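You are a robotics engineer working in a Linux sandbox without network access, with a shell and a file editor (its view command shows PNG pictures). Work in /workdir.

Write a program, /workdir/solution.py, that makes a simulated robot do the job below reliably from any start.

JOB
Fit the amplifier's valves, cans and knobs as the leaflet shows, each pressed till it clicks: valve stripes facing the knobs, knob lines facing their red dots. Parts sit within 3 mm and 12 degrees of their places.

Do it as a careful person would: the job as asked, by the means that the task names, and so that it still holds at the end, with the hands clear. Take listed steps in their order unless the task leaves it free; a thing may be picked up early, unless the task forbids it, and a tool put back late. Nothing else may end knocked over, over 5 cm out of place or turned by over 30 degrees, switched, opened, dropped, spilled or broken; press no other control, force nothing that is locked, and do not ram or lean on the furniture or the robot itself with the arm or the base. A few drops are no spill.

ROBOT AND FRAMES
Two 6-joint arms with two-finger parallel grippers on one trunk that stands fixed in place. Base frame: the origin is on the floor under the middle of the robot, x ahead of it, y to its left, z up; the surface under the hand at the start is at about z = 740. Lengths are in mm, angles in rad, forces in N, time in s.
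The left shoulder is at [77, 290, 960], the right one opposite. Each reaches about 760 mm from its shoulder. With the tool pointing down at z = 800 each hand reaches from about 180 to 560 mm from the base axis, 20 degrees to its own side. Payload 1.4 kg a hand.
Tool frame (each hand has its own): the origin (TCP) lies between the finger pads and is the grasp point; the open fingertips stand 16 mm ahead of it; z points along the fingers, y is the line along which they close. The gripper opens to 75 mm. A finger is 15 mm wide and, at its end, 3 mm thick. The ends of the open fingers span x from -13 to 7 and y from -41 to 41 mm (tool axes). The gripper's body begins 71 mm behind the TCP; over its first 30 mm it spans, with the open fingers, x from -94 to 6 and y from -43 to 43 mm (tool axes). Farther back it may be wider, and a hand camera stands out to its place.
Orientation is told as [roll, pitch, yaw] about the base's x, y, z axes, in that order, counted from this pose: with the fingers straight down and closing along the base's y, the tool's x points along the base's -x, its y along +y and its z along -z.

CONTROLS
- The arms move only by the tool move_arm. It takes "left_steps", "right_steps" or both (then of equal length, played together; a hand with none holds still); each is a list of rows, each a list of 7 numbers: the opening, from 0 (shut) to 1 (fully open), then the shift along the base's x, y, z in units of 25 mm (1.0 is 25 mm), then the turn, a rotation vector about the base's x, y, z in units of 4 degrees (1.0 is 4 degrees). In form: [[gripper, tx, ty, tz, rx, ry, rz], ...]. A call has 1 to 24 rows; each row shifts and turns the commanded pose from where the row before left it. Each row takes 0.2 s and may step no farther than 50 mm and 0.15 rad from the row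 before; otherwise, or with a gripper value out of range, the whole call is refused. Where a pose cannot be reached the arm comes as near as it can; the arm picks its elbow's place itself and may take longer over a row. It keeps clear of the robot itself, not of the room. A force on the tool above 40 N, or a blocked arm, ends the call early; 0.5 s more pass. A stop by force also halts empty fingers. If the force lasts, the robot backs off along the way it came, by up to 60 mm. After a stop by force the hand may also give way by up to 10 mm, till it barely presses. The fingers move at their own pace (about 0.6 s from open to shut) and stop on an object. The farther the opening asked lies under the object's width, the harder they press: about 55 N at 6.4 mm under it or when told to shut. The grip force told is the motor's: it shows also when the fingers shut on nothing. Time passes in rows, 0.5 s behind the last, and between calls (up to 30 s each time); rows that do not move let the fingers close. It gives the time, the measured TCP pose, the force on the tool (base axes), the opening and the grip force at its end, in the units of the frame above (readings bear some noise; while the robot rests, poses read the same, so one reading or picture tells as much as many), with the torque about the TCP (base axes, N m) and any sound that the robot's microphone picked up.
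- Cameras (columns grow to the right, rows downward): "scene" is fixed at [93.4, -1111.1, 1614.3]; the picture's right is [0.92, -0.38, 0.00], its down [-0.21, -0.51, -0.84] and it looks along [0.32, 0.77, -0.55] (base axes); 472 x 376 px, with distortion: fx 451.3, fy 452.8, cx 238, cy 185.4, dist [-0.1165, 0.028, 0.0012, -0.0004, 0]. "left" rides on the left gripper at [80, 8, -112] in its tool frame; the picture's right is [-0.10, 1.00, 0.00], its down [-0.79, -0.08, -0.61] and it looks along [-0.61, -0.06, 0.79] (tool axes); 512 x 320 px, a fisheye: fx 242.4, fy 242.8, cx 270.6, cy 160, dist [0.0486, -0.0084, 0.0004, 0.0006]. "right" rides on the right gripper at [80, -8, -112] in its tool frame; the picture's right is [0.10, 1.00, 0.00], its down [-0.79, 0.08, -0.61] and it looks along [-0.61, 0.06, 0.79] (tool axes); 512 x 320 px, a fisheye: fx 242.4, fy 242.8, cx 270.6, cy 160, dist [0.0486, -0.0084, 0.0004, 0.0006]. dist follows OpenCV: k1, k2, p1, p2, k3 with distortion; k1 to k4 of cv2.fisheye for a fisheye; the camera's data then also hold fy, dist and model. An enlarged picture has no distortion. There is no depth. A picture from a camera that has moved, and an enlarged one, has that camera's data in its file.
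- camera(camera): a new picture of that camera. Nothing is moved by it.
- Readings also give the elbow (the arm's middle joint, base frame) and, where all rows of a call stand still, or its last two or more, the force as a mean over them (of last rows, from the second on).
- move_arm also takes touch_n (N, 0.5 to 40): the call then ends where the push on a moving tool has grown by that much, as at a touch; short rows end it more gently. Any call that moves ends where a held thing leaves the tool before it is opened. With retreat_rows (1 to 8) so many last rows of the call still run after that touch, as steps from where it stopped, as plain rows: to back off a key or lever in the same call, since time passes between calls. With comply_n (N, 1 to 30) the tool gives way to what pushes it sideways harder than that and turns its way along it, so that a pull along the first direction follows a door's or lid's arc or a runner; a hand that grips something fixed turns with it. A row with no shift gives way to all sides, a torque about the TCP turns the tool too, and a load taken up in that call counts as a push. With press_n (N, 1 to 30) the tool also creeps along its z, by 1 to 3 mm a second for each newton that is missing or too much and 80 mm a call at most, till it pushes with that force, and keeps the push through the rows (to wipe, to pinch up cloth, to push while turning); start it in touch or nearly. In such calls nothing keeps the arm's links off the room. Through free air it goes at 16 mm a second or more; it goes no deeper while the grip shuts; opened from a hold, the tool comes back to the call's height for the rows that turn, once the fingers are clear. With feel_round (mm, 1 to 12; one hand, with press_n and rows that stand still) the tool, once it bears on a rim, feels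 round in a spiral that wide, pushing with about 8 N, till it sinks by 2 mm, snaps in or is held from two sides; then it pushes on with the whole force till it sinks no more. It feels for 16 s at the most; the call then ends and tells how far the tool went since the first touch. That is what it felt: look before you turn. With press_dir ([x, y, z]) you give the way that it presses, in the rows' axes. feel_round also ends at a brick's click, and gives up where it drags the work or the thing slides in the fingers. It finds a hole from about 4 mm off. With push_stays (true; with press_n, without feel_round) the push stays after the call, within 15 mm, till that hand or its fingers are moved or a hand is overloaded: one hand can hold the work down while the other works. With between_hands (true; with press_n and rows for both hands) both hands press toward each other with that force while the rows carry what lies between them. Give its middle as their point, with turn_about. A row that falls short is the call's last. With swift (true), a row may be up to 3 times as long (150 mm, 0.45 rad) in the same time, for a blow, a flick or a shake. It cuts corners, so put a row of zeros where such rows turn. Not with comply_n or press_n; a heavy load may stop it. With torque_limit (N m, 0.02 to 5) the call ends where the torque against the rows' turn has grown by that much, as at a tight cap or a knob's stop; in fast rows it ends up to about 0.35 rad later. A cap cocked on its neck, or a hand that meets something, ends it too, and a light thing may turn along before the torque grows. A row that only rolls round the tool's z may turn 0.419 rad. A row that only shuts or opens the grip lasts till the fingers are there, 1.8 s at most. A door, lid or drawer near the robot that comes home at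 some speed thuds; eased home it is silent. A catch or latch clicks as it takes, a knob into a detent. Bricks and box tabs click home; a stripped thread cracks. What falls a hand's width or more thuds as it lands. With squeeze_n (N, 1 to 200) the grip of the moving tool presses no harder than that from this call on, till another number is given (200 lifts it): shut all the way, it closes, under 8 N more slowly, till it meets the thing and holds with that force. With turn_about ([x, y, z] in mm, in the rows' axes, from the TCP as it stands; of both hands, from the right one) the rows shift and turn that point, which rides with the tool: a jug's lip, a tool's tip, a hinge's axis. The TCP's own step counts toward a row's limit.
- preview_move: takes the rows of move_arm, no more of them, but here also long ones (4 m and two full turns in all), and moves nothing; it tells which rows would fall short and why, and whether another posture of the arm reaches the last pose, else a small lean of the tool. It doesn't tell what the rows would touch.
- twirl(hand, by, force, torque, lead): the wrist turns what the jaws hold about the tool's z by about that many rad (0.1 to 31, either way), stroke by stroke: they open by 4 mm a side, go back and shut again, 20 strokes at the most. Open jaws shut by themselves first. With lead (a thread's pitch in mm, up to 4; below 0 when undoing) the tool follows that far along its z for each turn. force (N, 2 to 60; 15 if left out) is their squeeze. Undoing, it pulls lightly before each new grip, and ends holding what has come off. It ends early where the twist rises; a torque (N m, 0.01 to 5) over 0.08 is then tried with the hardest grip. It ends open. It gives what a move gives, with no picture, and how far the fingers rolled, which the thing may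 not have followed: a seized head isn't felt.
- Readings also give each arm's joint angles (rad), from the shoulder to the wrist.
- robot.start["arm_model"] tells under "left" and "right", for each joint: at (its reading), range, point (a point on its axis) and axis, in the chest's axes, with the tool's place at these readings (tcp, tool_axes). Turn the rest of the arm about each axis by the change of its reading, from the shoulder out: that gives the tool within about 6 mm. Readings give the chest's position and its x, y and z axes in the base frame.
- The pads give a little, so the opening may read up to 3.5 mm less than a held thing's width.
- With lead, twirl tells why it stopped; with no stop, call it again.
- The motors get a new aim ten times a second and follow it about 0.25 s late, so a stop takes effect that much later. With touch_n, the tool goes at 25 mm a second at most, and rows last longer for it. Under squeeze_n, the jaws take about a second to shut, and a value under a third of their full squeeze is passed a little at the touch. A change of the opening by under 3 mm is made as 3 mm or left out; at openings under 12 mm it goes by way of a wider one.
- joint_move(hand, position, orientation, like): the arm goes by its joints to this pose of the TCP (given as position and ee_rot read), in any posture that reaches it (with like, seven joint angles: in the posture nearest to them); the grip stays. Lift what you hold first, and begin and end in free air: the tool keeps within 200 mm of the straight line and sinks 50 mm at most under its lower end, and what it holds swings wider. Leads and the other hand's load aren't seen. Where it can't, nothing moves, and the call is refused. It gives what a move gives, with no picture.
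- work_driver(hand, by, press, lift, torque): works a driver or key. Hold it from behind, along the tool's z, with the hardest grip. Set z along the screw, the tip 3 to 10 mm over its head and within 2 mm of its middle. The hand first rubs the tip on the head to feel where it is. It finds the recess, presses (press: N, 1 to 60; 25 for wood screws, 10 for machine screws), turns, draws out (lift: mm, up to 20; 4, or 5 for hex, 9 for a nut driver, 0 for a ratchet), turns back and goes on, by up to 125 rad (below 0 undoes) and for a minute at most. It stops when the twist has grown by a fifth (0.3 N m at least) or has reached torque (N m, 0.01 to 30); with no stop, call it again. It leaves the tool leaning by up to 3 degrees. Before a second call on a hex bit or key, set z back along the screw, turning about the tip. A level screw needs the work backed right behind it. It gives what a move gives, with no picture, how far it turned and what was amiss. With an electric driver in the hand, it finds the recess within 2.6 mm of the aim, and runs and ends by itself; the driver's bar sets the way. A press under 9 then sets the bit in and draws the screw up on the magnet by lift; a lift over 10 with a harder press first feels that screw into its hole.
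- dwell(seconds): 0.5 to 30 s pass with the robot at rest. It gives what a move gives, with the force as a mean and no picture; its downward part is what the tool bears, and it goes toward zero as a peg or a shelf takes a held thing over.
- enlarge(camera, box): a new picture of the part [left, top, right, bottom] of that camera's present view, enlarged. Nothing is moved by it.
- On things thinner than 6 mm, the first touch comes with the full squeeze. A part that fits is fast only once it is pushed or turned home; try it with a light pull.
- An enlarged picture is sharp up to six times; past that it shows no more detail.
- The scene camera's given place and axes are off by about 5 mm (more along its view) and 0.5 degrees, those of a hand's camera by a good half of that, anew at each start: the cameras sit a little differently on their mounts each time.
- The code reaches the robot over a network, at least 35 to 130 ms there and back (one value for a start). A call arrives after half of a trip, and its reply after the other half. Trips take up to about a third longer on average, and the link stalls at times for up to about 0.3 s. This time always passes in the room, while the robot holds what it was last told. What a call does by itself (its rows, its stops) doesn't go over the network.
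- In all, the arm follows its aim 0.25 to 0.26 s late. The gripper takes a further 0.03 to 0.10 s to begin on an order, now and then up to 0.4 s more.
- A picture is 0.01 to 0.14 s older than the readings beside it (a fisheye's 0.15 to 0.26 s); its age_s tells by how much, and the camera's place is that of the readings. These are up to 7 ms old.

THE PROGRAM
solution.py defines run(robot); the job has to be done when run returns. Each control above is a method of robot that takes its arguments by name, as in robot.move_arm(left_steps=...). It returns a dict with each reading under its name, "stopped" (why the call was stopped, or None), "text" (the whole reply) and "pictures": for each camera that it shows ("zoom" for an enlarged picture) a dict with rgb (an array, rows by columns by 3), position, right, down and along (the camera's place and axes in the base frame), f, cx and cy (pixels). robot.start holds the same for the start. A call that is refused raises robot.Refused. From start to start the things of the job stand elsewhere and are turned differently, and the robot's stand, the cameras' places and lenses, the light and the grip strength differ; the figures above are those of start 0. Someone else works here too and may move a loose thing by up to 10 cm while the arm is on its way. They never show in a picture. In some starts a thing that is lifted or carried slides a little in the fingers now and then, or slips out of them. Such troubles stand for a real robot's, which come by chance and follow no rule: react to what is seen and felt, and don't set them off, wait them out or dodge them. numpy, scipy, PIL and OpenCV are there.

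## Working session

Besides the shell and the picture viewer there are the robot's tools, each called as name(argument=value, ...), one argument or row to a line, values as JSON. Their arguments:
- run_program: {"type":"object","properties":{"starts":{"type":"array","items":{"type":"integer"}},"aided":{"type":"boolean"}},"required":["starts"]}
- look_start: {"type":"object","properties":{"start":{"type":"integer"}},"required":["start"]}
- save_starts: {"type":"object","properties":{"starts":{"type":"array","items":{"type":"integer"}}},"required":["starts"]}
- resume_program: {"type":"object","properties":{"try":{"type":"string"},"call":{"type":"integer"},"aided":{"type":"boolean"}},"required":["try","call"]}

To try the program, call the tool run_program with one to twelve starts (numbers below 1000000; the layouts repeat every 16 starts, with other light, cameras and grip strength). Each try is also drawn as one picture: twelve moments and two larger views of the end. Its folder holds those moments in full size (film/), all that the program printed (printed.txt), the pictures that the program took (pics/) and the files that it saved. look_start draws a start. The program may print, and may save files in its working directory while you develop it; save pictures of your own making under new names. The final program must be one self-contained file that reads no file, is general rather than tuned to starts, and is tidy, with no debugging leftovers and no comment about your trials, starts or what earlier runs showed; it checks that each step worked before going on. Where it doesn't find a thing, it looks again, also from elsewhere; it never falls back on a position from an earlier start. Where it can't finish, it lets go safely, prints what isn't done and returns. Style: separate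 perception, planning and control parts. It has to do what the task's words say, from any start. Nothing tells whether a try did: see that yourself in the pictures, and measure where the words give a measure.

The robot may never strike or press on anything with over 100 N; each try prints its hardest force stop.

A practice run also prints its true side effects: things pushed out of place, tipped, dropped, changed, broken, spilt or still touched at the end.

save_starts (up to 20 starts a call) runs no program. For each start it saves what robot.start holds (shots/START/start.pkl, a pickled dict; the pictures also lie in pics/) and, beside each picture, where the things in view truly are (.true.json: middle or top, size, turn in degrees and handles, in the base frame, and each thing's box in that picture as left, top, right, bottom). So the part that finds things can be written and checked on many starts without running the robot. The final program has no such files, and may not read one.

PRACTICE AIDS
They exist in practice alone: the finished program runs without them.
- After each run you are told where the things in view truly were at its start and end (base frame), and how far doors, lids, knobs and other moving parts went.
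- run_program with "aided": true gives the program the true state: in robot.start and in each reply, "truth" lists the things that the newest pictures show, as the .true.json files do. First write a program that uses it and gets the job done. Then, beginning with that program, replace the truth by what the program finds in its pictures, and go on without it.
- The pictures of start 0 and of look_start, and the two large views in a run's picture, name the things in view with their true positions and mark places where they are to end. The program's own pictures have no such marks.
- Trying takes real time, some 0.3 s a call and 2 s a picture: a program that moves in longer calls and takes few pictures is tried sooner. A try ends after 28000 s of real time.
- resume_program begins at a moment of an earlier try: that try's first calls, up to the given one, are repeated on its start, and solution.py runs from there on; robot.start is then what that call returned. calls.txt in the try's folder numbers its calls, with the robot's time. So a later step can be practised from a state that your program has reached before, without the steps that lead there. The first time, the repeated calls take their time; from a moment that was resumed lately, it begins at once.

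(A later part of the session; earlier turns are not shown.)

```bash
cd /workdir; cat src/g_job.py
```

```text
# ======================================================================================
# The job
# ======================================================================================

class Rig:
    """Moves the arms through the scene and looks at it. At most one part is held at a time."""
    SEEN_BALLS = 70     # a hand's camera sees only so many of its own arm's balls

    def __init__(self, robot):
        self.scene = Scene()
        self.calibration = self.scene.calibration
        self.arms = Arms(robot, self.calibration)
        self.rng = np.random.default_rng(0)
        self.holder = self.part = self.grasp = None

    def hold(self, hand, part, grasp):
        self.holder, self.part, self.grasp = hand, part, grasp

    def held(self):
        """The held part, at the pose that the readings give."""
        self.part.pose = self.arms.tool(self.holder) @ inverse(self.grasp)
        return self.part

    def carried(self, hand):
        balls = hand_balls(hand, self.arms.width(hand))
        return np.vstack([balls, part_balls(self.part.kind, inverse(self.grasp))]) if hand == self.holder else balls

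    def arm(self, hand, tools=()):
        """Balls that cover an arm where it is and at the tool poses."""
        q = [self.arms.joints(hand)] + [self.calibration.joints(hand, T)[0] for T in tools]
        centres, radii = arm_balls(self.calibration, hand, np.array(q), self.carried(hand))
        return centres.reshape(-1, 3), np.tile(radii, len(q))

    def body(self, hand):
        """Balls that cover an arm without what it holds."""
        return arm_balls(self.calibration, hand, self.arms.joints(hand), hand_balls(hand, self.arms.width(hand)))

    def room(self, hand, other_tools=()):
        return Room(self.calibration, hand, self.scene.obstacles(), self.arm(OTHER[hand], other_tools))

    def rooms_alone(self, without=None):
        """Each arm's room with the other arm out of the way."""
        return {hand: Room(self.calibration, hand, self.scene.obstacles(without)) for hand in HANDS}

    def go(self, hand, q):
        path = plan_trip(self.room(hand), self.arms.joints(hand), q, self.carried(hand), self.rng)
        if not path and OTHER[hand] != self.holder and self.park(OTHER[hand]):
            path = plan_trip(self.room(hand), self.arms.joints(hand), q, self.carried(hand), self.rng)
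        if not path:
            raise Trouble(f"the {hand} arm finds no clear way")
        self.arms.travel(hand, path)

    def go_to(self, hand, tool):
        q, margin = self.calibration.joints(hand, tool)
        if margin < 0.01:
            raise Trouble(f"the {hand} arm cannot reach its goal")
        self.go(hand, q)

    def park(self, hand):
        """Takes an arm out of the way; tells whether it had to move."""
        q = self.calibration.joints(hand, pose(turn(2, 0.5 * SIDE[hand]) @ TOOL_DOWN, (250, 400 * SIDE[hand], 960)))[0]
        if joint_travel(q, self.arms.joints(hand)) < 30:
            return False
        path = plan_trip(self.room(hand), self.arms.joints(hand), q, self.carried(hand), self.rng)
        if not path:
            raise Trouble(f"the {hand} arm finds no way to its resting place")
        self.arms.follow(hand, path)
        return True

    def make_way(self, hand, tools):
        """Parks the other arm if it is near where this one is going."""
        centres, radii = self.arm(hand, tools)
        count = len(radii) // (len(tools) + 1)
        if ball_gap(centres[count:], radii[count:], *self.arm(OTHER[hand])) < 60:
            self.park(OTHER[hand])

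    def escape(self, hand):
        """Draws a hand out from among things."""
        room, carried = self.room(hand), self.carried(hand)
        for _ in range(2):
            if room.clearance(self.arms.joints(hand)[None], carried)[0] < 10:
                tool = plan_escape(room, self.arms.tool(hand), carried)
                if tool is not None:
                    self.arms.slide(hand, tool, 8)

    def look(self, hand, target, radius, search=False):
        view = self.arms.look(hand, target, radius)
        view.balls = tuple(np.concatenate([own[:self.SEEN_BALLS], other]) for own, other in zip(self.body(hand), self.body(OTHER[hand])))
        view.labels = self.scene.segmenter(view.rgb, view.scale(target))
        self.scene.fix_on_plate(view, search)
        return view

    def move_to_view(self, hand, target, distances, earlier, worth=None, other_tools=(), flattest=25):
        """Takes a camera to a new view of the target; tells whether there was one."""
        solids, balls = self.scene.solids(), self.body(OTHER[hand])
        worth = worth or (lambda eyes: 4 * clear_share(eyes, target + 80 * CIRCLE[::30] + 20 * UP, solids, balls))
        q = plan_view(self.room(hand, other_tools), self.arms.joints(hand), self.carried(hand),
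                      target, distances, earlier, worth, self.rng, flattest)
        if q is None:
            return False
        try:
            self.go(hand, q)
        except Trouble as trouble:
            print(f"Leaving out a view: {trouble}.")
            self.escape(hand)
            return False
        return True

    def move_to_part(self, hand, part, earlier, mark=2.0, flattest=15):
        """Takes a camera to a new view of a part."""
        solids, balls = self.scene.solids(part), self.body(OTHER[hand])
        return self.move_to_view(hand, part.middle, (150, 450), earlier,
                                 lambda eyes: sight_worth(part, eyes, solids, balls, mark), flattest=flattest)

    def move_to_post(self, hand, part, earlier, way):
        """Takes a camera out of the other hand's way, to where it will see the part that this holds at its
        first pose, and from another side than that hand's own camera."""
        holder, solids = OTHER[hand], self.scene.solids()
        balls = arm_balls(self.calibration, holder, self.calibration.joints(holder, way[0])[0],
                          hand_balls(holder, self.arms.width(holder)))
        ray = unit((way[0] @ self.calibration.mount(holder))[:3, 3] - part.middle)

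        def worth(eyes):
            apart = np.minimum((1 - np.abs(unit(eyes - part.middle) @ ray)) / 0.35, 1)
            return 2 * apart * sight_worth(part, eyes, solids, balls)

        return self.move_to_view(hand, part.middle, (150, 450), earlier, worth, way, 22)

    def find_amplifier(self, hand):
        """Views of the amplifier's plate, as many as it takes to calibrate the arm."""
        views, placed, count = [], 0, max(1, 6 - len(self.calibration.sightings[hand]))
        self.park(OTHER[hand])
        for attempt in range(count + 8):
            if placed or (self.calibration.places and attempt < 2):
                target, radius, distances = self.calibration.amplifier[:3, 3], 150, (200, 300)
            else:
                target, radius, distances = np.array([470, 0, PLATE_Z]) + 100 * CIRCLE[attempt * 137 % 360] * (attempt > 1), 210, (260, 330)
            if self.move_to_view(hand, target, distances, views, flattest=40 if placed else 55):
                views.append(self.look(hand, target, radius, search=True))
                placed += views[-1].dots >= 12
            if placed == count:
                return views
        raise Trouble("the amplifier is not to be seen")

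    def scan(self, hand, views, enough):
        """Adds views of the leaflet, and of a hand's side of the table until all of it is seen well enough."""
        mine = []
        self.park(OTHER[hand])
        for _ in range(8):
            target, seen = self.scene.least_seen(views, SIDE[hand])
            if seen > enough:
                break
            if self.move_to_view(hand, target, (260, 400), mine[-3:], flattest=35):
                mine.append(self.look(hand, target, 180))
                views.append(mine[-1])
        for side in (-1, 1) * (self.scene.leaflet is None):
            target = np.array([780, 130 * side + 60 * SIDE[hand], 860])
            if self.move_to_view(hand, target, (380, 520), [], flattest=15):
                views.append(self.look(hand, target, 330))

    def survey(self):
        """Looks over the whole table, and again more closely while a thing is missing."""
        views = []
        for sweep, enough in enumerate((3.0, 4.4)):
            for hand in HANDS[::(-1) ** sweep]:
                views += [] if sweep else self.find_amplifier(hand)
                self.scan(hand, views, enough)
            for view in views:
                if not view.dots:
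                    view.move_to(self.calibration.camera(view))
                view.slack = 1.5
            self.scene.map(views)
            if self.scene.complete():
                return

    def review(self):
        """Looks the amplifier over to see that the fitted parts are still in their places."""
        views, target = [], self.calibration.amplifier[:3, 3] + 20 * UP
        for hand in HANDS:
            self.park(OTHER[hand])
            for _ in range(2):
                if self.move_to_view(hand, target, (230, 330), views, flattest=40):
                    views.append(self.look(hand, target, 170))
        self.scene.strike_missing(views)


class Fitter(Rig):
    """The skills of the job, each of which checks that it worked."""
    ATTEMPTS = 40
    HELD_PRESSES = (25, 30, 34)
    TOP_PRESSES = (28, 34, 39, 43)
    SEARCH = [(0, 0, 0), (0, 0, 0), (1.3, 0, 0), (-1.3, 0, 0), (0, 1.3, 0), (0, -1.3, 0), (0, 0, 10), (0, 0, -10)]  # x, y, degrees

    def __init__(self, robot):
        super().__init__(robot)
        self.shunned = []       # tool poses tried since the last part went home
        self.doubted = []       # where a last look has cast doubt on a part since then
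        self.top_presses = []   # the tries left for a part that did not click in the grip

    def examine(self, part, hand):
        """Looks closely at a loose part and at what is round it; gives the part as it is found, and the views."""
        views, middle = [], part.middle
        self.make_way(hand, [pose(TOOL_DOWN, middle * [0.7, 1, 1] + 120 * UP)])
        for _ in range(3):
            if self.move_to_part(hand, part, views):
                views.append(self.look(hand, middle, 105))
        self.scene.revise_near(views, middle)
        there = [found for found in self.scene.loose_parts(part.kind) if np.linalg.norm(found.middle - middle) < 20]
        if not there:
            raise Trouble(f"a {part.kind.name} is not where it was")
        return there[0], views

    def choose(self, kind):
        """The part of a kind to fit next, its place, and the hand that should pick it."""
        if not self.scene.loose_parts(kind):
            self.survey()
        parts, places = self.scene.loose_parts(kind)[:3], self.scene.open_places(kind)
        if not parts:
            raise Trouble(f"no {kind.name} is to be seen")
        picks = {}
        for part, place in itertools.product(parts, places):
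            rooms = self.rooms_alone(part)
            values = grasp_values(rooms, kind, self.scene.home(kind, place))
            picks[part, place] = min((plan_pick(rooms[hand], part, values[hand], self.shunned) for hand in HANDS),
                                     key=lambda pick: pick.cost)

        def total(choice):
            rest = [pick.cost for (part, place), pick in picks.items() if part is not choice[0] and place != choice[1]]
            stands_there = overlap(choice[0], Part(kind, self.scene.home(kind, choice[1])))
            return 1.01 * min(picks[choice].cost, 50) + min(rest + [40]) - 100 * stands_there

        part, place = min(picks, key=total)
        return part, place, picks[part, place].hand or HANDS[int(part.middle[1] < 0)]

    def pick_up(self, part, place, hand):
        part, views = self.examine(part, hand)
        kind, rooms = part.kind, self.rooms_alone(part)
        values = grasp_values(rooms, kind, self.scene.home(kind, place))
        pick = plan_pick(rooms[hand], part, values[hand], self.shunned)
        if pick.hand is None:
            raise Trouble(f"the {hand} hand cannot get at a {kind.name}")
        self.make_way(hand, pick.way)
        self.arms.set_opening(hand, pick.opening)
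        self.shunned.append(pick.way[-1])
        self.go_to(hand, pick.way[0])
        way = self.sight_in(hand, part, views, pick.way)
        for tool in [backed_off(way[1], 22), backed_off(way[1], 8), *way[1:]]:
            self.arms.reach(hand, tool, 6, 1.5, 3)
        if np.linalg.norm(self.arms.miss(hand, way[-1])) > 4:
            raise Trouble(f"the {hand} hand is held up on its way to a {kind.name}")
        self.scene.loose.remove(part)
        part.may_have_rolled(10 if part.lying else 2)
        rise = max(30, kind.hover + 8) if abs(part.pose[2, 3] - PLATE_Z) < 12 else 30
        self.grip(hand, part, pick.grasp)
        self.arms.slide(hand, shifted(self.arms.tool(hand), rise * UP), 8)
        self.check_grip()

    def sight_in(self, hand, part, views, way):
        """The way to a part, corrected by a last look from where it begins. If that look disagrees
        a second time with the closer ones before it, those are believed."""
        view = self.look(hand, part.middle, 0.5 * part.kind.top + 35)
        solids = self.scene.solids(part)
        for earlier in views:
            earlier.slack = max(earlier.slack, 1.2)
        view.slack = 0.2
        T = fit_outlines(outlines_of(part.kind), part.pose, views + [view], solids, near_pose(part.kind, part.pose, 3, 0.03))[0]
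        score, sight = agreement(part.kind, T[None], [view], solids)
        pad = apply(way[-1], PAD)
        shift = apply(T @ inverse(part.pose), pad) - pad
        if sight[0] > 0.25 and score[0] < 0.5 or np.linalg.norm(shift) > 5:
            if any(np.linalg.norm(middle - part.middle) < 4 for middle in self.doubted):
                return way
            self.doubted.append(part.middle)
            self.shunned.pop()
            raise Trouble(f"a {part.kind.name} seems to have moved")
        part.pose = shifted(part.pose, shift)
        return shifted(way, shift)

    def grip(self, hand, part, grasp):
        self.arms.shut(hand)
        self.hold(hand, part, grasp)
        self.check_grip()

    def gripping(self, hand, kind):
        return 0.6 * kind.width_at(kind.top - 6) < self.arms.width(hand) < kind.width + 4

    def check_grip(self):
        if not self.gripping(self.holder, self.part.kind):
            raise Trouble(f"the {self.holder} hand has no proper hold of a {self.part.kind.name}")

    def look_at_held(self, hand):
        part = self.held()
        return self.look(hand, part.middle, 0.5 * part.kind.top + 60)

    def measure_held(self, views, play):
        """Learns from views how the held part sits in the fingers; tells whether they agree with that."""
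        part, tool, solids = self.held(), self.arms.tool(self.holder), self.scene.solids()
        T, score, sight = fit_held(part.kind, part.pose, tool, views, solids, play)
        if sight > 0.2 and score < 0.45:
            return False
        if distance(T, part.pose)[1] > 40 * DEG:
            part.may_have_rolled(180)
        part.pose = T
        read_mark(part, views, solids)
        self.grasp = inverse(part.pose) @ tool
        return True

    def inspect(self):
        """Finds out how the held part sits and where its mark is; tells whether it could be made out at all."""
        hand = self.holder
        seen = self.measure_held([self.look_at_held(hand)], 1)
        for _ in range(3):
            if seen and self.part.oriented(16):
                break
            q = plan_showing(self.rooms_alone()[hand], self.arms.joints(hand), self.part, self.grasp, self.rng)
            if q is not None:
                self.make_way(hand, [self.calibration.tool(hand, q)])
                self.go(hand, q)
            views = [self.look_at_held(hand)]
            if self.move_to_part(OTHER[hand], self.held(), views * (not seen), mark=12, flattest=-20):
                views.append(self.look_at_held(OTHER[hand]))
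                views[-1].slack = 2.0
            self.check_grip()
            seen = self.measure_held(views, 2)
        return seen

    def homes(self, place):
        """The poses at which the held part would be home."""
        home = self.scene.home(self.part.kind, place)
        return home @ pose(turn(2, np.arange(0, 360, 10 if self.part.kind.facing is None else 360) * DEG))

    def bring_home(self, place):
        """Fits the held part, after passing it between the hands until one can."""
        kind, rooms = self.part.kind, self.rooms_alone()
        values = grasp_values(rooms, kind, self.scene.home(kind, place))
        for _ in range(6):
            if not self.inspect():
                break
            homes = self.homes(place)
            costs = fit_costs(rooms[self.holder], kind, homes[0], inverse(homes[0]) @ homes @ self.grasp)
            direct = costs.min() if self.part.oriented(16) else np.inf
            meeting = Meeting(np.inf)
            if direct > HANDOVER_COST + 1:
                meeting = plan_meeting(rooms, kind, self.holder, self.grasp,
                                       expected_values(self.part, values[OTHER[self.holder]]), self.rng)
            if np.isfinite(direct) and direct <= meeting.cost:
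                return self.fit(place, homes[np.argmin(costs)])
            if not np.isfinite(meeting.cost):
                break
            self.hand_over(meeting)
        self.put_down()
        raise Trouble(f"no hand could take the {kind.name} to its place")

    def hand_over(self, meeting):
        giver, taker, part, kind = self.holder, OTHER[self.holder], self.part, self.part.kind
        self.make_way(giver, [self.calibration.tool(giver, meeting.giver)])
        self.go(giver, meeting.giver)
        self.arms.set_opening(taker, open_width(kind))
        views = [self.look_at_held(giver)]
        if self.move_to_part(taker, self.held(), views, mark=0, flattest=-20):
            views.append(self.look_at_held(taker))
        self.go_to(taker, backed_off(self.held().pose @ meeting.grasp, 60))
        views.append(self.look_at_held(taker))
        for view in views:
            view.slack = 3.0 if view.hand == giver else 1.0
        views[-1].slack = 0.2
        planned, solids = self.held().pose, self.scene.solids()
        T, score, _ = fit_held(kind, planned, self.arms.tool(giver), views, solids, 3)
        tool = T @ meeting.grasp
        if score < 0.5 or np.linalg.norm(apply(tool, PAD) - apply(planned @ meeting.grasp, PAD)) > 7:
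            self.grasp = inverse(T) @ self.arms.tool(giver)
            raise Trouble(f"the {kind.name} has slid in the {giver} hand")
        for back in (30, 12, 0):
            self.arms.reach(taker, backed_off(tool, back), 8, 1.5, 3)
        grasp = centred(inverse(T) @ self.arms.tool(taker))
        self.arms.shut(taker)
        if not self.gripping(taker, kind):
            self.arms.set_opening(taker, open_width(kind))
            self.arms.slide(taker, backed_off(tool, 60))
            raise Trouble(f"the {taker} hand missed the {kind.name}")
        self.arms.set_opening(giver, open_width(kind))
        self.hold(taker, part, grasp)
        part.may_have_rolled(2)
        self.arms.slide(giver, backed_off(self.arms.tool(giver), 60), 10)
        self.check_grip()

    def above(self, home, height):
        return shifted(home, height * UP) @ self.grasp

    def height(self):
        return self.held().pose[2, 3] - PLATE_Z

    def fit(self, place, home):
        """Brings the held part over its place, lets it in, presses it home and lets go."""
        hand, kind = self.holder, self.part.kind
        anchor = self.approach(home)
        try:
            self.insert(home, anchor)
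            clicked = self.press(hand, self.HELD_PRESSES)
        except Trouble:
            if self.gripping(hand, kind):
                self.arms.slide(hand, shifted(self.arms.tool(hand), max(kind.hover + 8 - self.height(), 1) * UP), 6)
            raise
        if clicked:
            self.note_fitted(kind, place)
        else:
            self.scene.loose.append(Part(kind, shifted(home, 1.5 * UP), self.part.odds))
            self.top_presses = [(self.scene.loose[-1], place)] * 3
        self.let_go(open_width(kind) - 4)

    def note_fitted(self, kind, place):
        self.scene.fitted.append((kind, place))
        self.shunned, self.doubted, self.top_presses = [], [], []

    def approach(self, home):
        """Takes the held part to just above its place, after posting the other hand's camera
        where it sees that place. Gives that camera's view of the plate, or None."""
        hand, helper, kind = self.holder, OTHER[self.holder], self.part.kind
        low, high, places = kind.rim + 6, kind.hover + 8, len(self.calibration.places)
        way = [self.above(home, low), self.above(home, 0), self.above(home, high), backed_off(self.above(home, 0), 45)]
        self.make_way(hand, way)
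        self.go(hand, lifted(self.room(hand), self.calibration.joints(hand, way[2])[0], self.carried(hand)))
        views, anchor = [self.look(hand, home[:3, 3], 120, search=True)], None
        hovering = Part(kind, shifted(home, low * UP), self.part.odds)
        for _ in range(3):
            if self.move_to_post(helper, hovering, views[1:], way):
                anchor = self.look(helper, home[:3, 3] + 15 * UP, 95, search=True)
                views.append(anchor)
                if anchor.dots >= 8:
                    break
        if not any(view.dots for view in views):
            self.find_amplifier(helper)
        if len(self.calibration.places) > places:
            raise Trouble("the amplifier has moved")
        self.go_to(hand, way[2])
        return anchor

    def insert(self, home, anchor):
        """Lines the held part up with its place and lets it in, trying round about if it does not go."""
        hand, kind = self.holder, self.part.kind
        self.arms.clicked()
        self.align(home, anchor, 3)
        self.arms.reach(hand, self.above(home, kind.hover + 6), 6, 1.5)
        for x, y, roll in self.SEARCH:
            aim = home @ pose(turn(2, roll * DEG), (x, y, 0))
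            self.arms.slide(hand, self.above(aim, kind.rim + 6), 6, 0.4)
            self.align(home, anchor, 1.5)
            if self.let_in(aim):
                return
        raise Trouble(f"the {kind.name} does not go into its place")

    def align(self, home, anchor, play):
        """Measures the held part against the plate, with both cameras if the other is at its post."""
        hand, kind = self.holder, self.part.kind
        views = [self.look_at_held(hand)]
        if anchor and joint_travel(anchor.q, self.arms.joints(anchor.hand)) < 6:
            views.append(self.look_at_held(anchor.hand))
            self.scene.fix_like(views[-1], anchor)
        for view in views:
            view.slack = view.slack if view.dots else 1.5
        if not self.measure_held(views, play):
            raise Trouble(f"the {kind.name} does not sit in the {hand} hand as it should")
        if not all(can_seat(self.rooms_alone()[hand], kind, self.above(home, height)) for height in (0, kind.rim + 6)):
            raise Trouble(f"the {kind.name} cannot be fitted as it is held")

    def let_in(self, home):
        """Lowers the held part gently, correcting it on the way; tells whether it went in."""
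        hand, rim = self.holder, self.part.kind.rim
        tip = apply(inverse(self.grasp), -rim / 2 * UP)
        for height in (rim + 3.5, rim + 2, rim + 1.5):
            self.arms.slide(hand, self.above(home, height), 3, 0.4)
            if np.linalg.norm(self.arms.miss(hand, self.above(home, height), tip)[:2]) < 0.7:
                break
        for height, stuck in ((rim - 7, rim - 2.5), (0, 5.5)):
            self.arms.slide(hand, self.above(home, height), 3)
            if self.height() > stuck:
                self.arms.push(hand, 6)
            if self.height() > stuck:
                self.arms.slide(hand, self.above(home, rim + 9), 5)
                return False
        return True

    def press(self, hand, forces):
        """Presses down, harder each time; tells whether there was a click."""
        q = self.arms.joints(hand)
        self.make_way(hand, self.calibration.tool(hand, q + np.array([[0.5], [1]]) * HARDEST_PRESS * pressing_lead(hand, q)))
        for force in forces:
            self.arms.push(hand, force)
            if self.arms.clicked():
                return True
        return False

    def press_on_top(self, part, place):
        """Presses a part that stands in its place with the fingertips, which cannot cock it as a grip can."""
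        pick = min((plan_top_press(room, part, self.shunned) for room in self.rooms_alone(part).values()),
                   key=lambda pick: pick.cost)
        if not np.isfinite(pick.cost):
            raise Trouble(f"no hand can press on the {part.kind.name}")
        hand, (above, tool) = pick.hand, pick.way
        self.shunned.append(tool)
        self.make_way(hand, pick.way)
        self.arms.set_opening(hand, pick.opening)
        self.go_to(hand, above)
        self.look(hand, part.middle, 130)
        self.arms.reach(hand, shifted(tool, 5 * UP), 6, 1.0)
        self.arms.slide(hand, shifted(tool, -0.5 * UP), 3)
        if self.press(hand, self.TOP_PRESSES):
            self.scene.loose.remove(part)
            self.note_fitted(part.kind, place)
        self.arms.slide(hand, above, 8)

    def let_go(self, opening):
        hand = self.holder
        self.hold(None, None, None)
        self.arms.set_opening(hand, opening)
        self.arms.slide(hand, backed_off(self.arms.tool(hand), 45), 10)

    def put_down(self):
        """Sets the held part down on a free piece of the table."""
        hand, part = self.holder, self.part
        tool = plan_rest(self.rooms_alone()[hand], part.kind, self.grasp, self.rng)
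        if tool is None:
            raise Trouble(f"there is nowhere to set the {part.kind.name} down")
        self.make_way(hand, [tool, shifted(tool, 30 * UP)])
        self.go_to(hand, shifted(tool, 30 * UP))
        self.arms.slide(hand, shifted(tool, 8 * UP), 6, 0.5)
        self.arms.slide(hand, tool, 3)
        self.scene.loose.append(Part(part.kind, self.held().pose))
        self.let_go(open_width(part.kind))

    def recover(self):
        """Gets both hands clear after trouble, keeping hold of a part if one is still held."""
        self.arms.wait()
        if self.holder and not self.gripping(self.holder, self.part.kind):
            hand, kind = self.holder, self.part.kind
            fallen = self.held().middle * [1, 1, 0] + 765 * UP
            self.scene.loose.append(Part(kind, pose(p=fallen - kind.middle)))
            self.hold(None, None, None)
            self.arms.set_opening(hand, max(open_width(kind), self.arms.width(hand) + 8))
        for hand in sorted(HANDS, key=lambda hand: hand == self.holder):
            self.escape(hand)

    def fit_all(self, kind):
        """Fits the parts of a kind, trying again after trouble, and with a new grasp if that goes on."""
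        place, trouble, setbacks = None, None, 0
        for _ in range(self.ATTEMPTS):
            try:
                if trouble:
                    self.recover()
                    trouble = None
                if not self.scene.open_places(kind):
                    return
                if self.holder and setbacks >= 4:
                    setbacks = 0
                    self.put_down()
                if self.top_presses:
                    self.press_on_top(*self.top_presses.pop())
                elif self.holder:
                    self.bring_home(place)
                else:
                    part, place, hand = self.choose(kind)
                    setbacks = 0
                    self.pick_up(part, place, hand)
            except Trouble as error:
                trouble, setbacks = error, setbacks + 1
                print(f"Trying again: {trouble}.")
        if self.scene.open_places(kind):
            raise Trouble(f"a {kind.name} could not be fitted")

    def finish(self):
        """Leaves nothing in the hands and takes them clear."""
        for _ in range(3):
            try:
                self.recover()
                if self.holder:
                    self.put_down()
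                for hand in HANDS:
                    self.park(hand)
                return
            except Trouble as trouble:
                print(f"While clearing the hands: {trouble}.")


def run(robot):
    fitter = Fitter(robot)
    try:
        for _ in range(3):
            for kind in KINDS:
                fitter.fit_all(kind)
            fitter.review()
            if not any(map(fitter.scene.open_places, KINDS)):
                break
    except Trouble as trouble:
        print(f"Stopping: {trouble}.")
    fitter.finish()
    missing = [kind.name for kind in KINDS for _ in fitter.scene.open_places(kind)]
    print("Not fitted: " + ", ".join(missing) + "." if missing else "All parts are fitted and have clicked home.")
```

```bash
cd /workdir/dev; (nohup python label6.py "/workdir/runs/031_*/data.pkl" > label031.log 2>&1 &); cd /workdir; cat src/d_parts.py
```

```text
# ======================================================================================
# Perception: segmenting pictures, and finding the parts, boards and leaflet in them
# ======================================================================================

class Segmenter:
    """A small U-Net that labels each pixel; its weights are at the end of this file."""
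    LAYERS = ((3, 12, 24), (3, 24, 24), (1, 96, 56), (3, 56, 56), (1, 224, 56), (3, 56, 56), (1, 224, 56),
              (3, 56, 56), (3, 56, 56), (3, 56, 56), (3, 56, 24), (3, 24, 24), (1, 24, 13))
    COLOURS = np.float32([[0.4, 3, 1.5], [0.4, -3, 1.5], [0.4, 0, -3]])
    BEST_SCALE = 2.2  # pixels to the millimetre

    def __init__(self):
        stream = io.BytesIO(lzma.decompress(base64.b85decode("".join(WEIGHTS.split()))))
        self.layers = []
        for size, inputs, outputs in self.LAYERS:
            step, bias = np.frombuffer(stream.read(4 * outputs), "<f2").astype(np.float32).reshape(2, -1)
            weights = np.frombuffer(stream.read(size * size * inputs * outputs), np.int8)
            self.layers.append((weights.reshape(size, size * inputs, outputs) * step, bias))

    def layer(self, index, x, floor=0.0):
        weights, out = self.layers[index]
        size, (rows, columns, _) = len(weights), x.shape
        x = np.pad(x, ((size // 2,) * 2, (size // 2,) * 2, (0, 0)))
        x = np.concatenate([x[:, k:k + columns] for k in range(size)], -1)
        for k in range(size):
            out = out + x[k:k + rows] @ weights[k]
        return np.maximum(out, floor)

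    def __call__(self, rgb, scale):
        def halved(x):
            return np.concatenate([x[i::2, j::2] for i in (0, 1) for j in (0, 1)], -1)

        def doubled(x):
            return cv2.resize(x, None, fx=2, fy=2, interpolation=cv2.INTER_LINEAR)

        size = [16 * max(4, round(n * min(1, self.BEST_SCALE / scale) / 16)) for n in rgb.shape[1::-1]]
        x = (np.log(cv2.resize(rgb, size, interpolation=cv2.INTER_AREA) + np.float32(12)) - 4.5) @ self.COLOURS
        levels = []
        for index in (0, 2, 4, 6):
            x = self.layer(index, halved(x))
            x = x + self.layer(index + 1, x)
            levels.append(x)
        x = levels[2] + doubled(x + self.layer(8, x))
        x = levels[1] + doubled(x + self.layer(9, x))
        x = levels[0] + doubled(self.layer(10, x))
        odds = np.exp(np.minimum(self.layer(12, x + self.layer(11, x), -60), 60))
        odds[..., :TOP] /= odds[..., :TOP].sum(-1, keepdims=True)
        odds[..., TOP:] /= 1 + odds[..., TOP:]
        return np.ascontiguousarray(np.moveaxis(np.uint8(255 * odds + 0.5), -1, 0))


def hidden(eyes, points, solids, balls):
    """Whether the sight line from each eye to each point is cut by a solid or a ball."""
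    eyes, points = np.broadcast_arrays(eyes, points)
    length = np.linalg.norm(eyes - points, axis=-1)
    back = (eyes - points) / length[..., None]

    def passes(centres, radii):
        ahead = back @ centres.T - np.sum(back * points, -1, keepdims=True)
        along = np.clip(ahead, 0, length[..., None])
        square = np.sum(points**2, -1, keepdims=True) + np.sum(centres**2, -1) - 2 * points @ centres.T
        return (square - 2 * along * ahead + along**2 < radii**2) & (along < length[..., None] - 45)

    cut = np.zeros(length.shape, bool) if balls is None else passes(balls[0], balls[1] + 1).any(-1)
    for solid in solids:
        near = passes(solid.pose[None, :3, 3], np.linalg.norm(solid.half))[..., 0] & ~cut
        if near.any():
            steps = np.minimum(np.arange(4, 240, 5), length[near, None])
            cut[near] = solid.distance(points[near, None] + back[near, None] * steps[..., None]).min(-1) < 0
    return cut


def in_sight(view, points, solids):
    """Whether each point is in the picture with nothing known before it."""
    seen = view.inside(view.project(points), 3)
    seen[seen] = ~hidden(view.camera[:3, 3], points[seen], solids, view.balls)
    return seen


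CIRCLE = turn(2, np.arange(360) * DEG)[:, :, 0]


def lathe(profile, step=5):
    profile = np.array(profile, float)
    return (profile[:, 0, None, None] * CIRCLE[::step] + profile[:, 1, None, None] * UP).reshape(-1, 3)


def outlines_of(kind):
    """The convex shapes that a part shows: points, label, and the side a flat one is seen from."""
    shapes = [(lathe(profile), label, 0) for profile, label in zip(kind.pieces, (kind.label, GLASS))]
    shapes.append((lathe(kind.pieces[0][:1]), BOTTOM, -1))
    return shapes if kind.is_valve else shapes + [(lathe(kind.pieces[0][-1:]), TOP, 1)]


BOARD_OUTLINE = [(np.vstack([10 * CIRCLE[::30] + (x, y, z) for x in (-55, 55) for y in (-90, 90) for z in (-18, 0)]), BOARD, 0)]
SHEET = apply(leaflet_sheet(np.eye(4)), plane_grid(np.linspace(-210, 210, 15), np.linspace(-148, 148, 11))[..., [0, 2, 1]]).reshape(-1, 3)


def hull_points(view, T, points, spacing):
    """Evenly spaced points on the outline of a convex body, and their outward normals in the picture."""
    points = points[apply(inverse(view.camera) @ T, points)[:, 2] > 25]
    if len(points) < 12:
        return np.zeros((0, 3)), np.zeros((0, 2))
    pixels = view.project(apply(T, points))
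    ring = cv2.convexHull(pixels.astype(np.float32), returnPoints=False)[:, 0]
    ring = np.append(ring, ring[0])
    along = np.concatenate([[0], np.cumsum(np.linalg.norm(np.diff(points[ring], axis=0), axis=1))])
    marks = np.arange(spacing / 2, along[-1], spacing)
    side = np.searchsorted(along, marks) - 1
    tangent = unit(pixels[ring[side + 1]] - pixels[ring[side]])
    return np.stack([np.interp(marks, along, column) for column in points[ring].T], 1), tangent[:, ::-1] * [1, -1]


def visible_outlines(outlines, T, views, solids, spacing=2.0):
    """For each outline in each view: the view's index, the label, and the points in sight with their normals."""
    lines = []
    for v, view in enumerate(views):
        eye = apply(inverse(T), view.camera[:3, 3])
        for cloud, label, side in outlines:
            if side == 0 or side * unit(eye - cloud.mean(0))[2] > 0.2:
                points, normals = hull_points(view, T, cloud, spacing)
                seen = in_sight(view, apply(T, points), solids)
                lines += [(v, label, points[seen], normals[seen])] * bool(seen.any())
    return lines


def label_edges(view, label, points, pixels, normals, scale, reach):
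    """How far (mm) outside each outline point its label ends, the weight of that, and whether it ends near."""
    across = np.linspace(-1, 1, 13)[:, None] * reach
    chance = view.chance(label, pixels[:, None] + (normals * scale[:, None])[:, None] * across)
    offset = (chance[:, 1:] + chance[:, :-1]).mean(1) * reach - reach
    found = chance[:, :2].mean(1) * (1 - chance[:, -2:].mean(1))
    return offset, found / (1 + (2 * offset / reach)**2) / (reach**2 / 9 + (1.2 / scale)**2), found


def picture_edges(kind, view, label, points, pixels, normals, scale, reach):
    """Like label_edges, from the steps of colour in the picture itself. A valve's waist is left out,
    as the glass bends it."""
    scale = scale.mean()
    step = max(reach * scale / 4, 0.6)
    across, beside = np.arange(-11, 12) * step, np.arange(-2, 3) * scale * 0.45
    grid = pixels[:, None, None] + normals[:, None, None] * across[:, None, None] \
        + (normals[:, ::-1] * [-1, 1])[:, None, None] * beside[:, None]
    profile = sample(cv2.GaussianBlur(np.float32(view.rgb), (0, 0), max(0.8, 0.6 * step)), grid).mean(2)
    profile /= profile.mean(1, keepdims=True) + 12
    slope = np.linalg.norm(profile[:, 2:] - profile[:, :-2], axis=-1)
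    before, at, after = slope[:, :-2], slope[:, 1:-1], slope[:, 2:]
    peak = (at >= before) & (at > after)
    offsets = (across[2:-2] + step * parabola_peak(before, at, after) * peak) / scale
    weights = peak * at**2 / (at**2 + 0.15**2) * np.exp(-0.5 * (offsets / reach)**2)
    total = weights.sum(1)
    waist = kind.is_valve & (np.abs(points[:, 2] - kind.pieces[0][-1, 1] - 2) < 2.5)
    weight = total / (total + 0.15) * ~waist / (4 * reach**2)
    return np.sum(weights * offsets, 1) / (total + 1e-9), weight, weights.max(1)


def fit_outlines(outlines, T, views, solids, prior, reaches=(9, 6, 4, 3, 2, 2, 1.5, 1.5), spacing=2.0, edges=label_edges):
    """The pose near T at which a thing's outlines lie best on edges, and the share that do.

    prior(T) gives weighted misses of what else is known about the pose. In each view the
    outlines may shift by about its slack, and swell a little.
    """
    steps = np.array([1e-2] * 3 + [1e-4] * 3)
    warps = np.zeros((len(views), 3))
    stiffness = np.ravel([(view.slack, view.slack, 0.3) for view in views]) ** -2.0
    for stage, reach in enumerate(reaches):
        if stage % 2 == 0:
            lines = visible_outlines(outlines, T, views, solids, spacing)
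        near = np.array([T] + [nudged(T, step) for step in np.diag(steps)])
        misses = np.array([prior(moved) for moved in near])
        J = (misses[1:] - misses[0]).T / steps
        H = np.diag(np.concatenate([[1e-3] * 3 + [1] * 3, stiffness]))
        H[:6, :6] += J.T @ J
        b = np.concatenate([-J.T @ misses[0], -stiffness * warps.ravel()])
        on_edge = [np.zeros(5)]
        for v, label, points, normals in lines:
            view, world = views[v], apply(near, points)
            scale, pixels = view.scale(world[0]), view.project(world)
            warped = pixels[0] + (warps[v, :2] + warps[v, 2] * normals) * scale[:, None]
            offset, weight, found = edges(view, label, points, warped, normals, scale, reach)
            weight /= 2 if label in (GLASS, TOP, BOTTOM) else 1
            J = np.zeros((len(points), len(b)))
            J[:, :6] = np.sum((pixels[1:] - pixels[0]) * normals, -1).T / steps / scale[:, None]
            J[:, 6 + 3 * v:9 + 3 * v] = np.column_stack([normals, np.ones(len(points))])
            H, b = H + J.T @ (J * weight[:, None]), b + J.T @ (weight * offset)
            on_edge.append(found)
        x = np.linalg.solve(H, b)
        T, warps = nudged(T, x[:6]), warps + x[6:].reshape(-1, 3)
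    return T, np.concatenate(on_edge).mean()


def near_pose(kind, T, shift, tilt):
    """A prior that keeps a part near a pose, and keeps its roll."""
    about = pose(p=kind.middle)
    return lambda moved: difference(T @ about, moved @ about) / [shift, shift, shift, tilt, tilt, 1e-3]


def level_at(z):
    """A prior that keeps a thing level at a height."""
    return lambda T: np.array([(T[2, 3] - z) / 0.3, T[2, 0] / 1e-3, T[2, 1] / 1e-3])


@functools.cache
def surface_of(kind):
    """Points on a part with their normals, and whether each is glass, top and bottom."""
    rows = []
    for piece, profile in enumerate(kind.pieces):
        heights = np.arange(profile[0, 1] + 2, profile[-1, 1] - 1, 4 if kind.top < 20 else 7)
        for radius, height in zip(np.interp(heights, profile[:, 1], profile[:, 0]), heights):
            rows += [(*(radius - 1) * out[:2], height, *out, piece, 0, 0) for out in CIRCLE[::30]]
    for (radius, height), side in ((kind.pieces[0][0], -1), (kind.pieces[-1][-1], 1)):
        shares = (0.85,) if kind.is_valve else (0.35, 0.6, 0.8)
        rows += [(*point, 0, 0, side, 0, side > 0, side < 0) for share in shares * bool(radius)
                 for point in lathe([(radius * share, height)], 40)]
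    return np.array(rows, float)


def agreement(kind, poses, views, solids, grain=1.0):
    """How well (0 to 1) the labels show a part at each pose, and how many views' worth of it was in sight.
    What is hidden is judged on a lattice of `grain` mm."""
    surface = surface_of(kind)
    glass, top, bottom = surface[:, 6:].T
    points = apply(poses, surface[:, :3])
    normals = surface[:, 3:6] @ np.swapaxes(poses[:, :3, :3], 1, 2)
    cells = np.rint((points - points.mean((0, 1))) / grain).reshape(-1, 3)
    _, first, cell = np.unique(cells @ [1, 1e3, 1e6], return_index=True, return_inverse=True)
    probes = points.mean((0, 1)) + grain * cells[first]
    total, sight = np.zeros(len(poses)), np.zeros(len(poses))
    for view in views:
        seen = in_sight(view, probes, solids)
        if not seen.any():
            continue
        pixels = view.project(points)
        weight = np.maximum(np.sum(unit(view.camera[:3, 3] - points) * normals, -1), 0)
        weight *= view.inside(pixels) * seen[cell].reshape(weight.shape) / (weight.sum(1, keepdims=True) + 1e-6)
        chance = view.chance(kind.label, pixels)
        if kind.is_valve:
            chance = chance * (1 - 0.8 * glass) + view.chance(GLASS, pixels) * (0.6 + 0.4 * glass)
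        else:
            chance *= 1 - 0.4 * np.abs(view.chance(TOP, pixels) - top) - 0.4 * np.abs(view.chance(BOTTOM, pixels) - bottom)
        total, sight = total + np.sum(weight * chance, 1), sight + weight.sum(1)
    return total / (sight + 0.02), sight


def flipped(kind, T):
    return T @ pose(np.diag([1.0, -1, -1]), 2 * kind.middle)


def levelled(kind, T):
    """T made exactly upright or upside down if it is so within what a fit can tell."""
    axis = T[:3, 2]
    if abs(axis[2]) < np.cos((15 if kind.top < 20 else 5) * DEG):
        return T
    middle = apply(T, kind.middle)
    return along_axis(np.sign(axis[2]) * UP, middle, T[:3, 0]) @ pose(p=-kind.middle)


def refit(kind, T, views, solids):
    """A loose part's pose fitted from near T, and its merit: up to 2, and 0 if the part is not there."""
    for _ in range(3):
        start = T
        T, share = fit_outlines(outlines_of(kind), T, views, solids, near_pose(kind, T, 30, 1))
        if share > 0.7 or np.all(distance(start, T) < np.array([2, 0.05])):
            break
    if not kind.is_valve and np.diff(agreement(kind, np.array([T, flipped(kind, T)]), views, solids)[0]) > 0.01:
        T, share = fit_outlines(outlines_of(kind), flipped(kind, T), views, solids, near_pose(kind, flipped(kind, T), 30, 1))
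    T = levelled(kind, T)
    (score,), (sight,) = agreement(kind, T[None], views, solids)
    there = score > 0.55 and sight > 1.1 and TABLE_Z + 3 < apply(T, kind.middle)[2] < 880
    return T, there * (score + share) * min(1, 0.7 + sight / 6)


def fit_held(kind, T, tool, views, solids, play):
    """The pose of a part between the pads of a tool, where it is expected within `play` mm of T
    unless it has slid; its agreement, and how much of it was in sight."""
    def fitted(start, play, reaches):
        near = near_pose(kind, start, play, 0.03 * play)

        def prior(moved):
            part = inverse(tool) @ moved
            return np.concatenate([near(moved), [apply(part, kind.middle)[1] / 0.7, part[1, 2] / 0.017]])

        rough, share = fit_outlines(outlines_of(kind), start, views, solids, prior, reaches)
        fine = fit_outlines(outlines_of(kind), rough, views, solids, prior, (2, 1.4, 1, 0.7, 0.5, 0.4),
                            edges=functools.partial(picture_edges, kind))[0]
        (score,), (sight,) = agreement(kind, fine[None], views, solids)
        return score + share, fine, score, sight

    best = fitted(T, play, (4, 3, 2, 1.5, 1.5))
    if best[0] < 1.3:
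        guesses, far = slid_poses(kind, T, tool)
        scores = agreement(kind, guesses, views, solids, 4)[0] - 0.1 * np.tanh(far / 25)
        slid = fitted(guesses[np.argmax(scores)], 6, (6, 4, 3, 2, 2, 1.5, 1.5, 1.5))
        best = slid if slid[0] > best[0] + 0.15 else best
    return best[1:]


def slid_poses(kind, T, tool):
    """The poses that a part may have slid to between the pads, and how far (mm) each is from T."""
    pitch, height, off = (a.ravel() for a in np.meshgrid(
        np.arange(0, 360, 12) * DEG, np.arange(2, kind.top, 6), np.arange(-10, 11, 5)))
    held = inverse(tool) @ T
    upright = pose(turn(1, -np.arctan2(held[0, 2], held[2, 2])) @ held[:3, :3])
    guesses = tool @ pose(turn(1, pitch), PAD) @ pose(p=np.stack([off, 0 * off, -height], 1)) @ upright
    shift, angle = distance(T @ pose(p=kind.middle), guesses @ pose(p=kind.middle))
    return guesses, shift + 25 * angle


def votes(views, labels, points):
    """For each label, the share of views that show it at each point; and how many views see each point."""
    total, count = np.zeros((len(labels),) + points.shape[:-1], np.float32), np.zeros(points.shape[:-1], np.float32)
    for view in views:
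        blind = np.zeros(view.size[::-1], np.uint8)
        centres, radii = view.balls
        for pixel, radius, depth in zip(view.project(centres), radii, apply(inverse(view.camera), centres)[:, 2]):
            if depth > radius + 8:
                cv2.circle(blind, [int(p) for p in pixel], int(1.1 * radius * view.f / depth), 1, -1)
        pixels = view.project(points)
        seen = view.inside(pixels) & (view.scale(points) > 0.55)
        seen[seen] = sample(blind, pixels[seen], cv2.INTER_NEAREST) == 0
        count += seen
        for row, label in zip(total, labels):
            row[seen] += view.chance(label, pixels[seen])
    return total / (count + 0.7), count


def all_axes(count=300):
    heights = np.linspace(-1, 1, count)
    return unit(CIRCLE[np.arange(count) * 137 % 360] * np.sqrt(1 - heights**2)[:, None] + heights[:, None] * UP)


def detect_parts(kinds, views, low, high, solids, taken):
    """Parts that the views may show between two corners of the table besides those taken, each with its merit."""
    cells = np.stack(np.meshgrid(*map(np.arange, (*low, 744), (*high, 870), (6.0,) * 3), indexing="ij"), -1)
    found = []
    for kind, share in zip(kinds, votes(views, [kind.label for kind in kinds], cells)[0]):
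        share = ndimage.gaussian_filter(share**2, 2.0 if kind is CAN else 1.0)
        peaks = (share > 0.04) & (share == ndimage.maximum_filter(share, 5))
        centres = cells[peaks][np.argsort(-share[peaks])]
        for solid in solids_of(taken):
            centres = centres[solid.distance(centres) > 3]
        for centre in centres[:len(kind.places) + 2]:
            guesses = along_axis(all_axes(), centre) @ pose(p=-kind.pieces[0][-1, 1] / 2 * UP)
            scores = agreement(kind, guesses, views, solids, 200)[0]
            best = guesses[np.argmax(scores)]
            second = guesses[np.argmax(scores * (np.abs(guesses[:, :3, 2] @ best[:3, 2]) < 0.7))]
            fits = [refit(kind, T, views, solids) for T in (best, second)]
            found += [(Part(kind, T), merit) for T, merit in fits]
    return found


def overlap(a, b):
    """Whether two parts would stand in the same place."""
    core = apply(a.pose, np.linspace(0.2, 0.8, 5)[:, None] * 2 * a.kind.middle)
    return min(solid.distance(core).min() for solid in part_solids(b.kind, b.pose)) < 4


def detect_boards(views, solids):
    cells = plane_grid(np.arange(200, 900, 6.0), np.arange(-650, 650, 6.0), BOARD_Z)
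    share = votes(views, [BOARD], cells)[0][0]
    offsets = plane_grid(np.arange(-20, 21) * 6.0, np.arange(-20, 21) * 6.0)
    angles = np.arange(0, 180, 6) * DEG
    shapes = [np.all(np.abs(offsets @ turn(2, angle))[..., :2] < (65, 100), -1) for angle in angles]
    boards = []
    for _ in range(2):
        scores = np.array([cv2.filter2D(share, -1, np.float32(shape / shape.sum())) for shape in shapes])
        k, row, column = np.unravel_index(np.argmax(scores), scores.shape)
        if scores.max() > 0.3:
            boards.append(fit_board(pose(turn(2, angles[k]), cells[row, column]), views, solids))
            share[board_solid(boards[-1]).distance(cells) < 12] = 0
    return boards


def fit_board(T, views, solids, doubt=30.0):
    def prior(moved):
        return np.concatenate([level_at(BOARD_Z)(moved), difference(T, moved)[[0, 1, 5]] * [1, 1, 100] / doubt])

    return fit_outlines(BOARD_OUTLINE, T, views, solids, prior, (12, 8, 6, 4, 3, 3), 8)[0]


def detect_leaflet(views, solids):
    cells = np.stack(np.meshgrid(np.arange(560, 1060, 10.0), np.arange(-600, 600, 10.0), np.arange(745, 1010, 10.0),
                                 indexing="ij"), -1)
    share, count = votes(views, [LEAFLET], cells)
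    evidence = (share[0] - 0.35) * (count > 0)
    x, y, yaw = np.meshgrid(np.arange(690, 940, 10), np.arange(-380, 380, 20), np.arange(-120, -59, 5) * DEG)
    guesses = pose(turn(2, yaw.ravel()), np.stack([x.ravel(), y.ravel(), np.full(x.size, TABLE_Z)], 1))
    index = (apply(guesses, SHEET) - cells[0, 0, 0]) / 10
    scores = ndimage.map_coordinates(evidence, np.moveaxis(index, -1, 0), order=0).mean(1)
    if scores.max() < 0.1:
        return None
    guesses, scores = guesses[scores > scores.max() / 2], scores[scores > scores.max() / 2]
    sheets, hits = inverse(leaflet_sheet(guesses)), []
    for view in views:
        pixels = plane_grid(*(np.arange(20, size, 40) for size in view.size))[..., :2].reshape(-1, 2)
        eyes = apply(sheets, view.camera[:3, 3])[:, None]
        rays = view.rays(pixels[view.chance(LEAFLET, pixels) > 0.8]) @ np.swapaxes(sheets[:, :3, :3], 1, 2)
        hits.append(np.all(np.abs(eyes - rays * eyes[..., 1:2] / rays[..., 1:2]) < (210, 1, 149), -1))
    best = guesses[np.argmax(scores + np.hstack(hits).mean(1))]
    return fit_outlines([(SHEET, LEAFLET, 0)], best, views, solids, level_at(TABLE_Z),
                        (30, 22, 16, 12, 10, 10), 12)[0]


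def mark_patches(kind):
    """Rows of points round a part that its mark would cross, and their normals."""
    if kind.is_valve:
        heights = np.linspace(3, kind.pieces[0][-1, 1] - 2, 6)
        return 15.4 * CIRCLE + heights[:, None, None] * UP, CIRCLE
    radii = np.linspace(0.5, 0.88, 6) * kind.width / 2
    return radii[:, None, None] * CIRCLE + kind.top * UP, np.tile(UP, (360, 1))


def read_mark(part, views, solids):
    """Updates the odds of where a part's mark is, and rolls its pose to the likeliest place."""
    if part.kind.facing is None:
        return
    points, normals = mark_patches(part.kind)
    points, normals = apply(part.pose, points), normals @ part.pose[:3, :3].T
    total, watched = np.zeros(360), np.zeros(360)
    for view in views:
        pixels = view.project(points)
        weight = face_on(part.kind, view.camera[:3, 3], points, normals) * in_sight(view, points, solids)
        weight *= np.maximum(view.chance(part.kind.label, pixels), view.chance(MARK, pixels))
        weight *= min(view.scale(part.middle) / 1.6, 1)**2
        total, watched = total + np.mean(weight * view.chance(MARK, pixels), 0), watched + weight.mean(0)
    profile = total / (watched + 0.15)
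    peak = np.argmax(ndimage.gaussian_filter1d(profile, 4, mode="wrap"))
    if profile[peak] > 0.4:
        around = peak + np.arange(-20, 21)
        angle = np.average(around, weights=profile[around % 360]**2)
        whole = watched[around[8:-8] % 360].min() > 0.12
        odds = np.exp(-0.5 * (wrapped((np.arange(360) - angle) * DEG) / DEG / (2 if whole else 5.5))**2)
        odds *= 1 if whole else part.odds + 1e-4
    else:
        odds = (part.odds + 1e-5) * np.exp(-4 * ndimage.uniform_filter1d(np.minimum(watched - 4 * total, 1.5), 12, mode="wrap"))
    peak = np.argmax(ndimage.gaussian_filter1d(odds, 3, mode="wrap"))
    part.pose, part.odds = part.pose @ pose(turn(2, peak * DEG)), np.roll(odds / odds.sum(), -peak)


def face_on(kind, eyes, points, normals):
    """How well (0 to 1) each eye would see a mark at each point of a part; a knob's top glares when seen aslant."""
    return np.clip(2.5 * np.sum(unit(eyes - points) * normals, -1) - (0.4 if kind.is_valve else 0.85), 0, 1)
```

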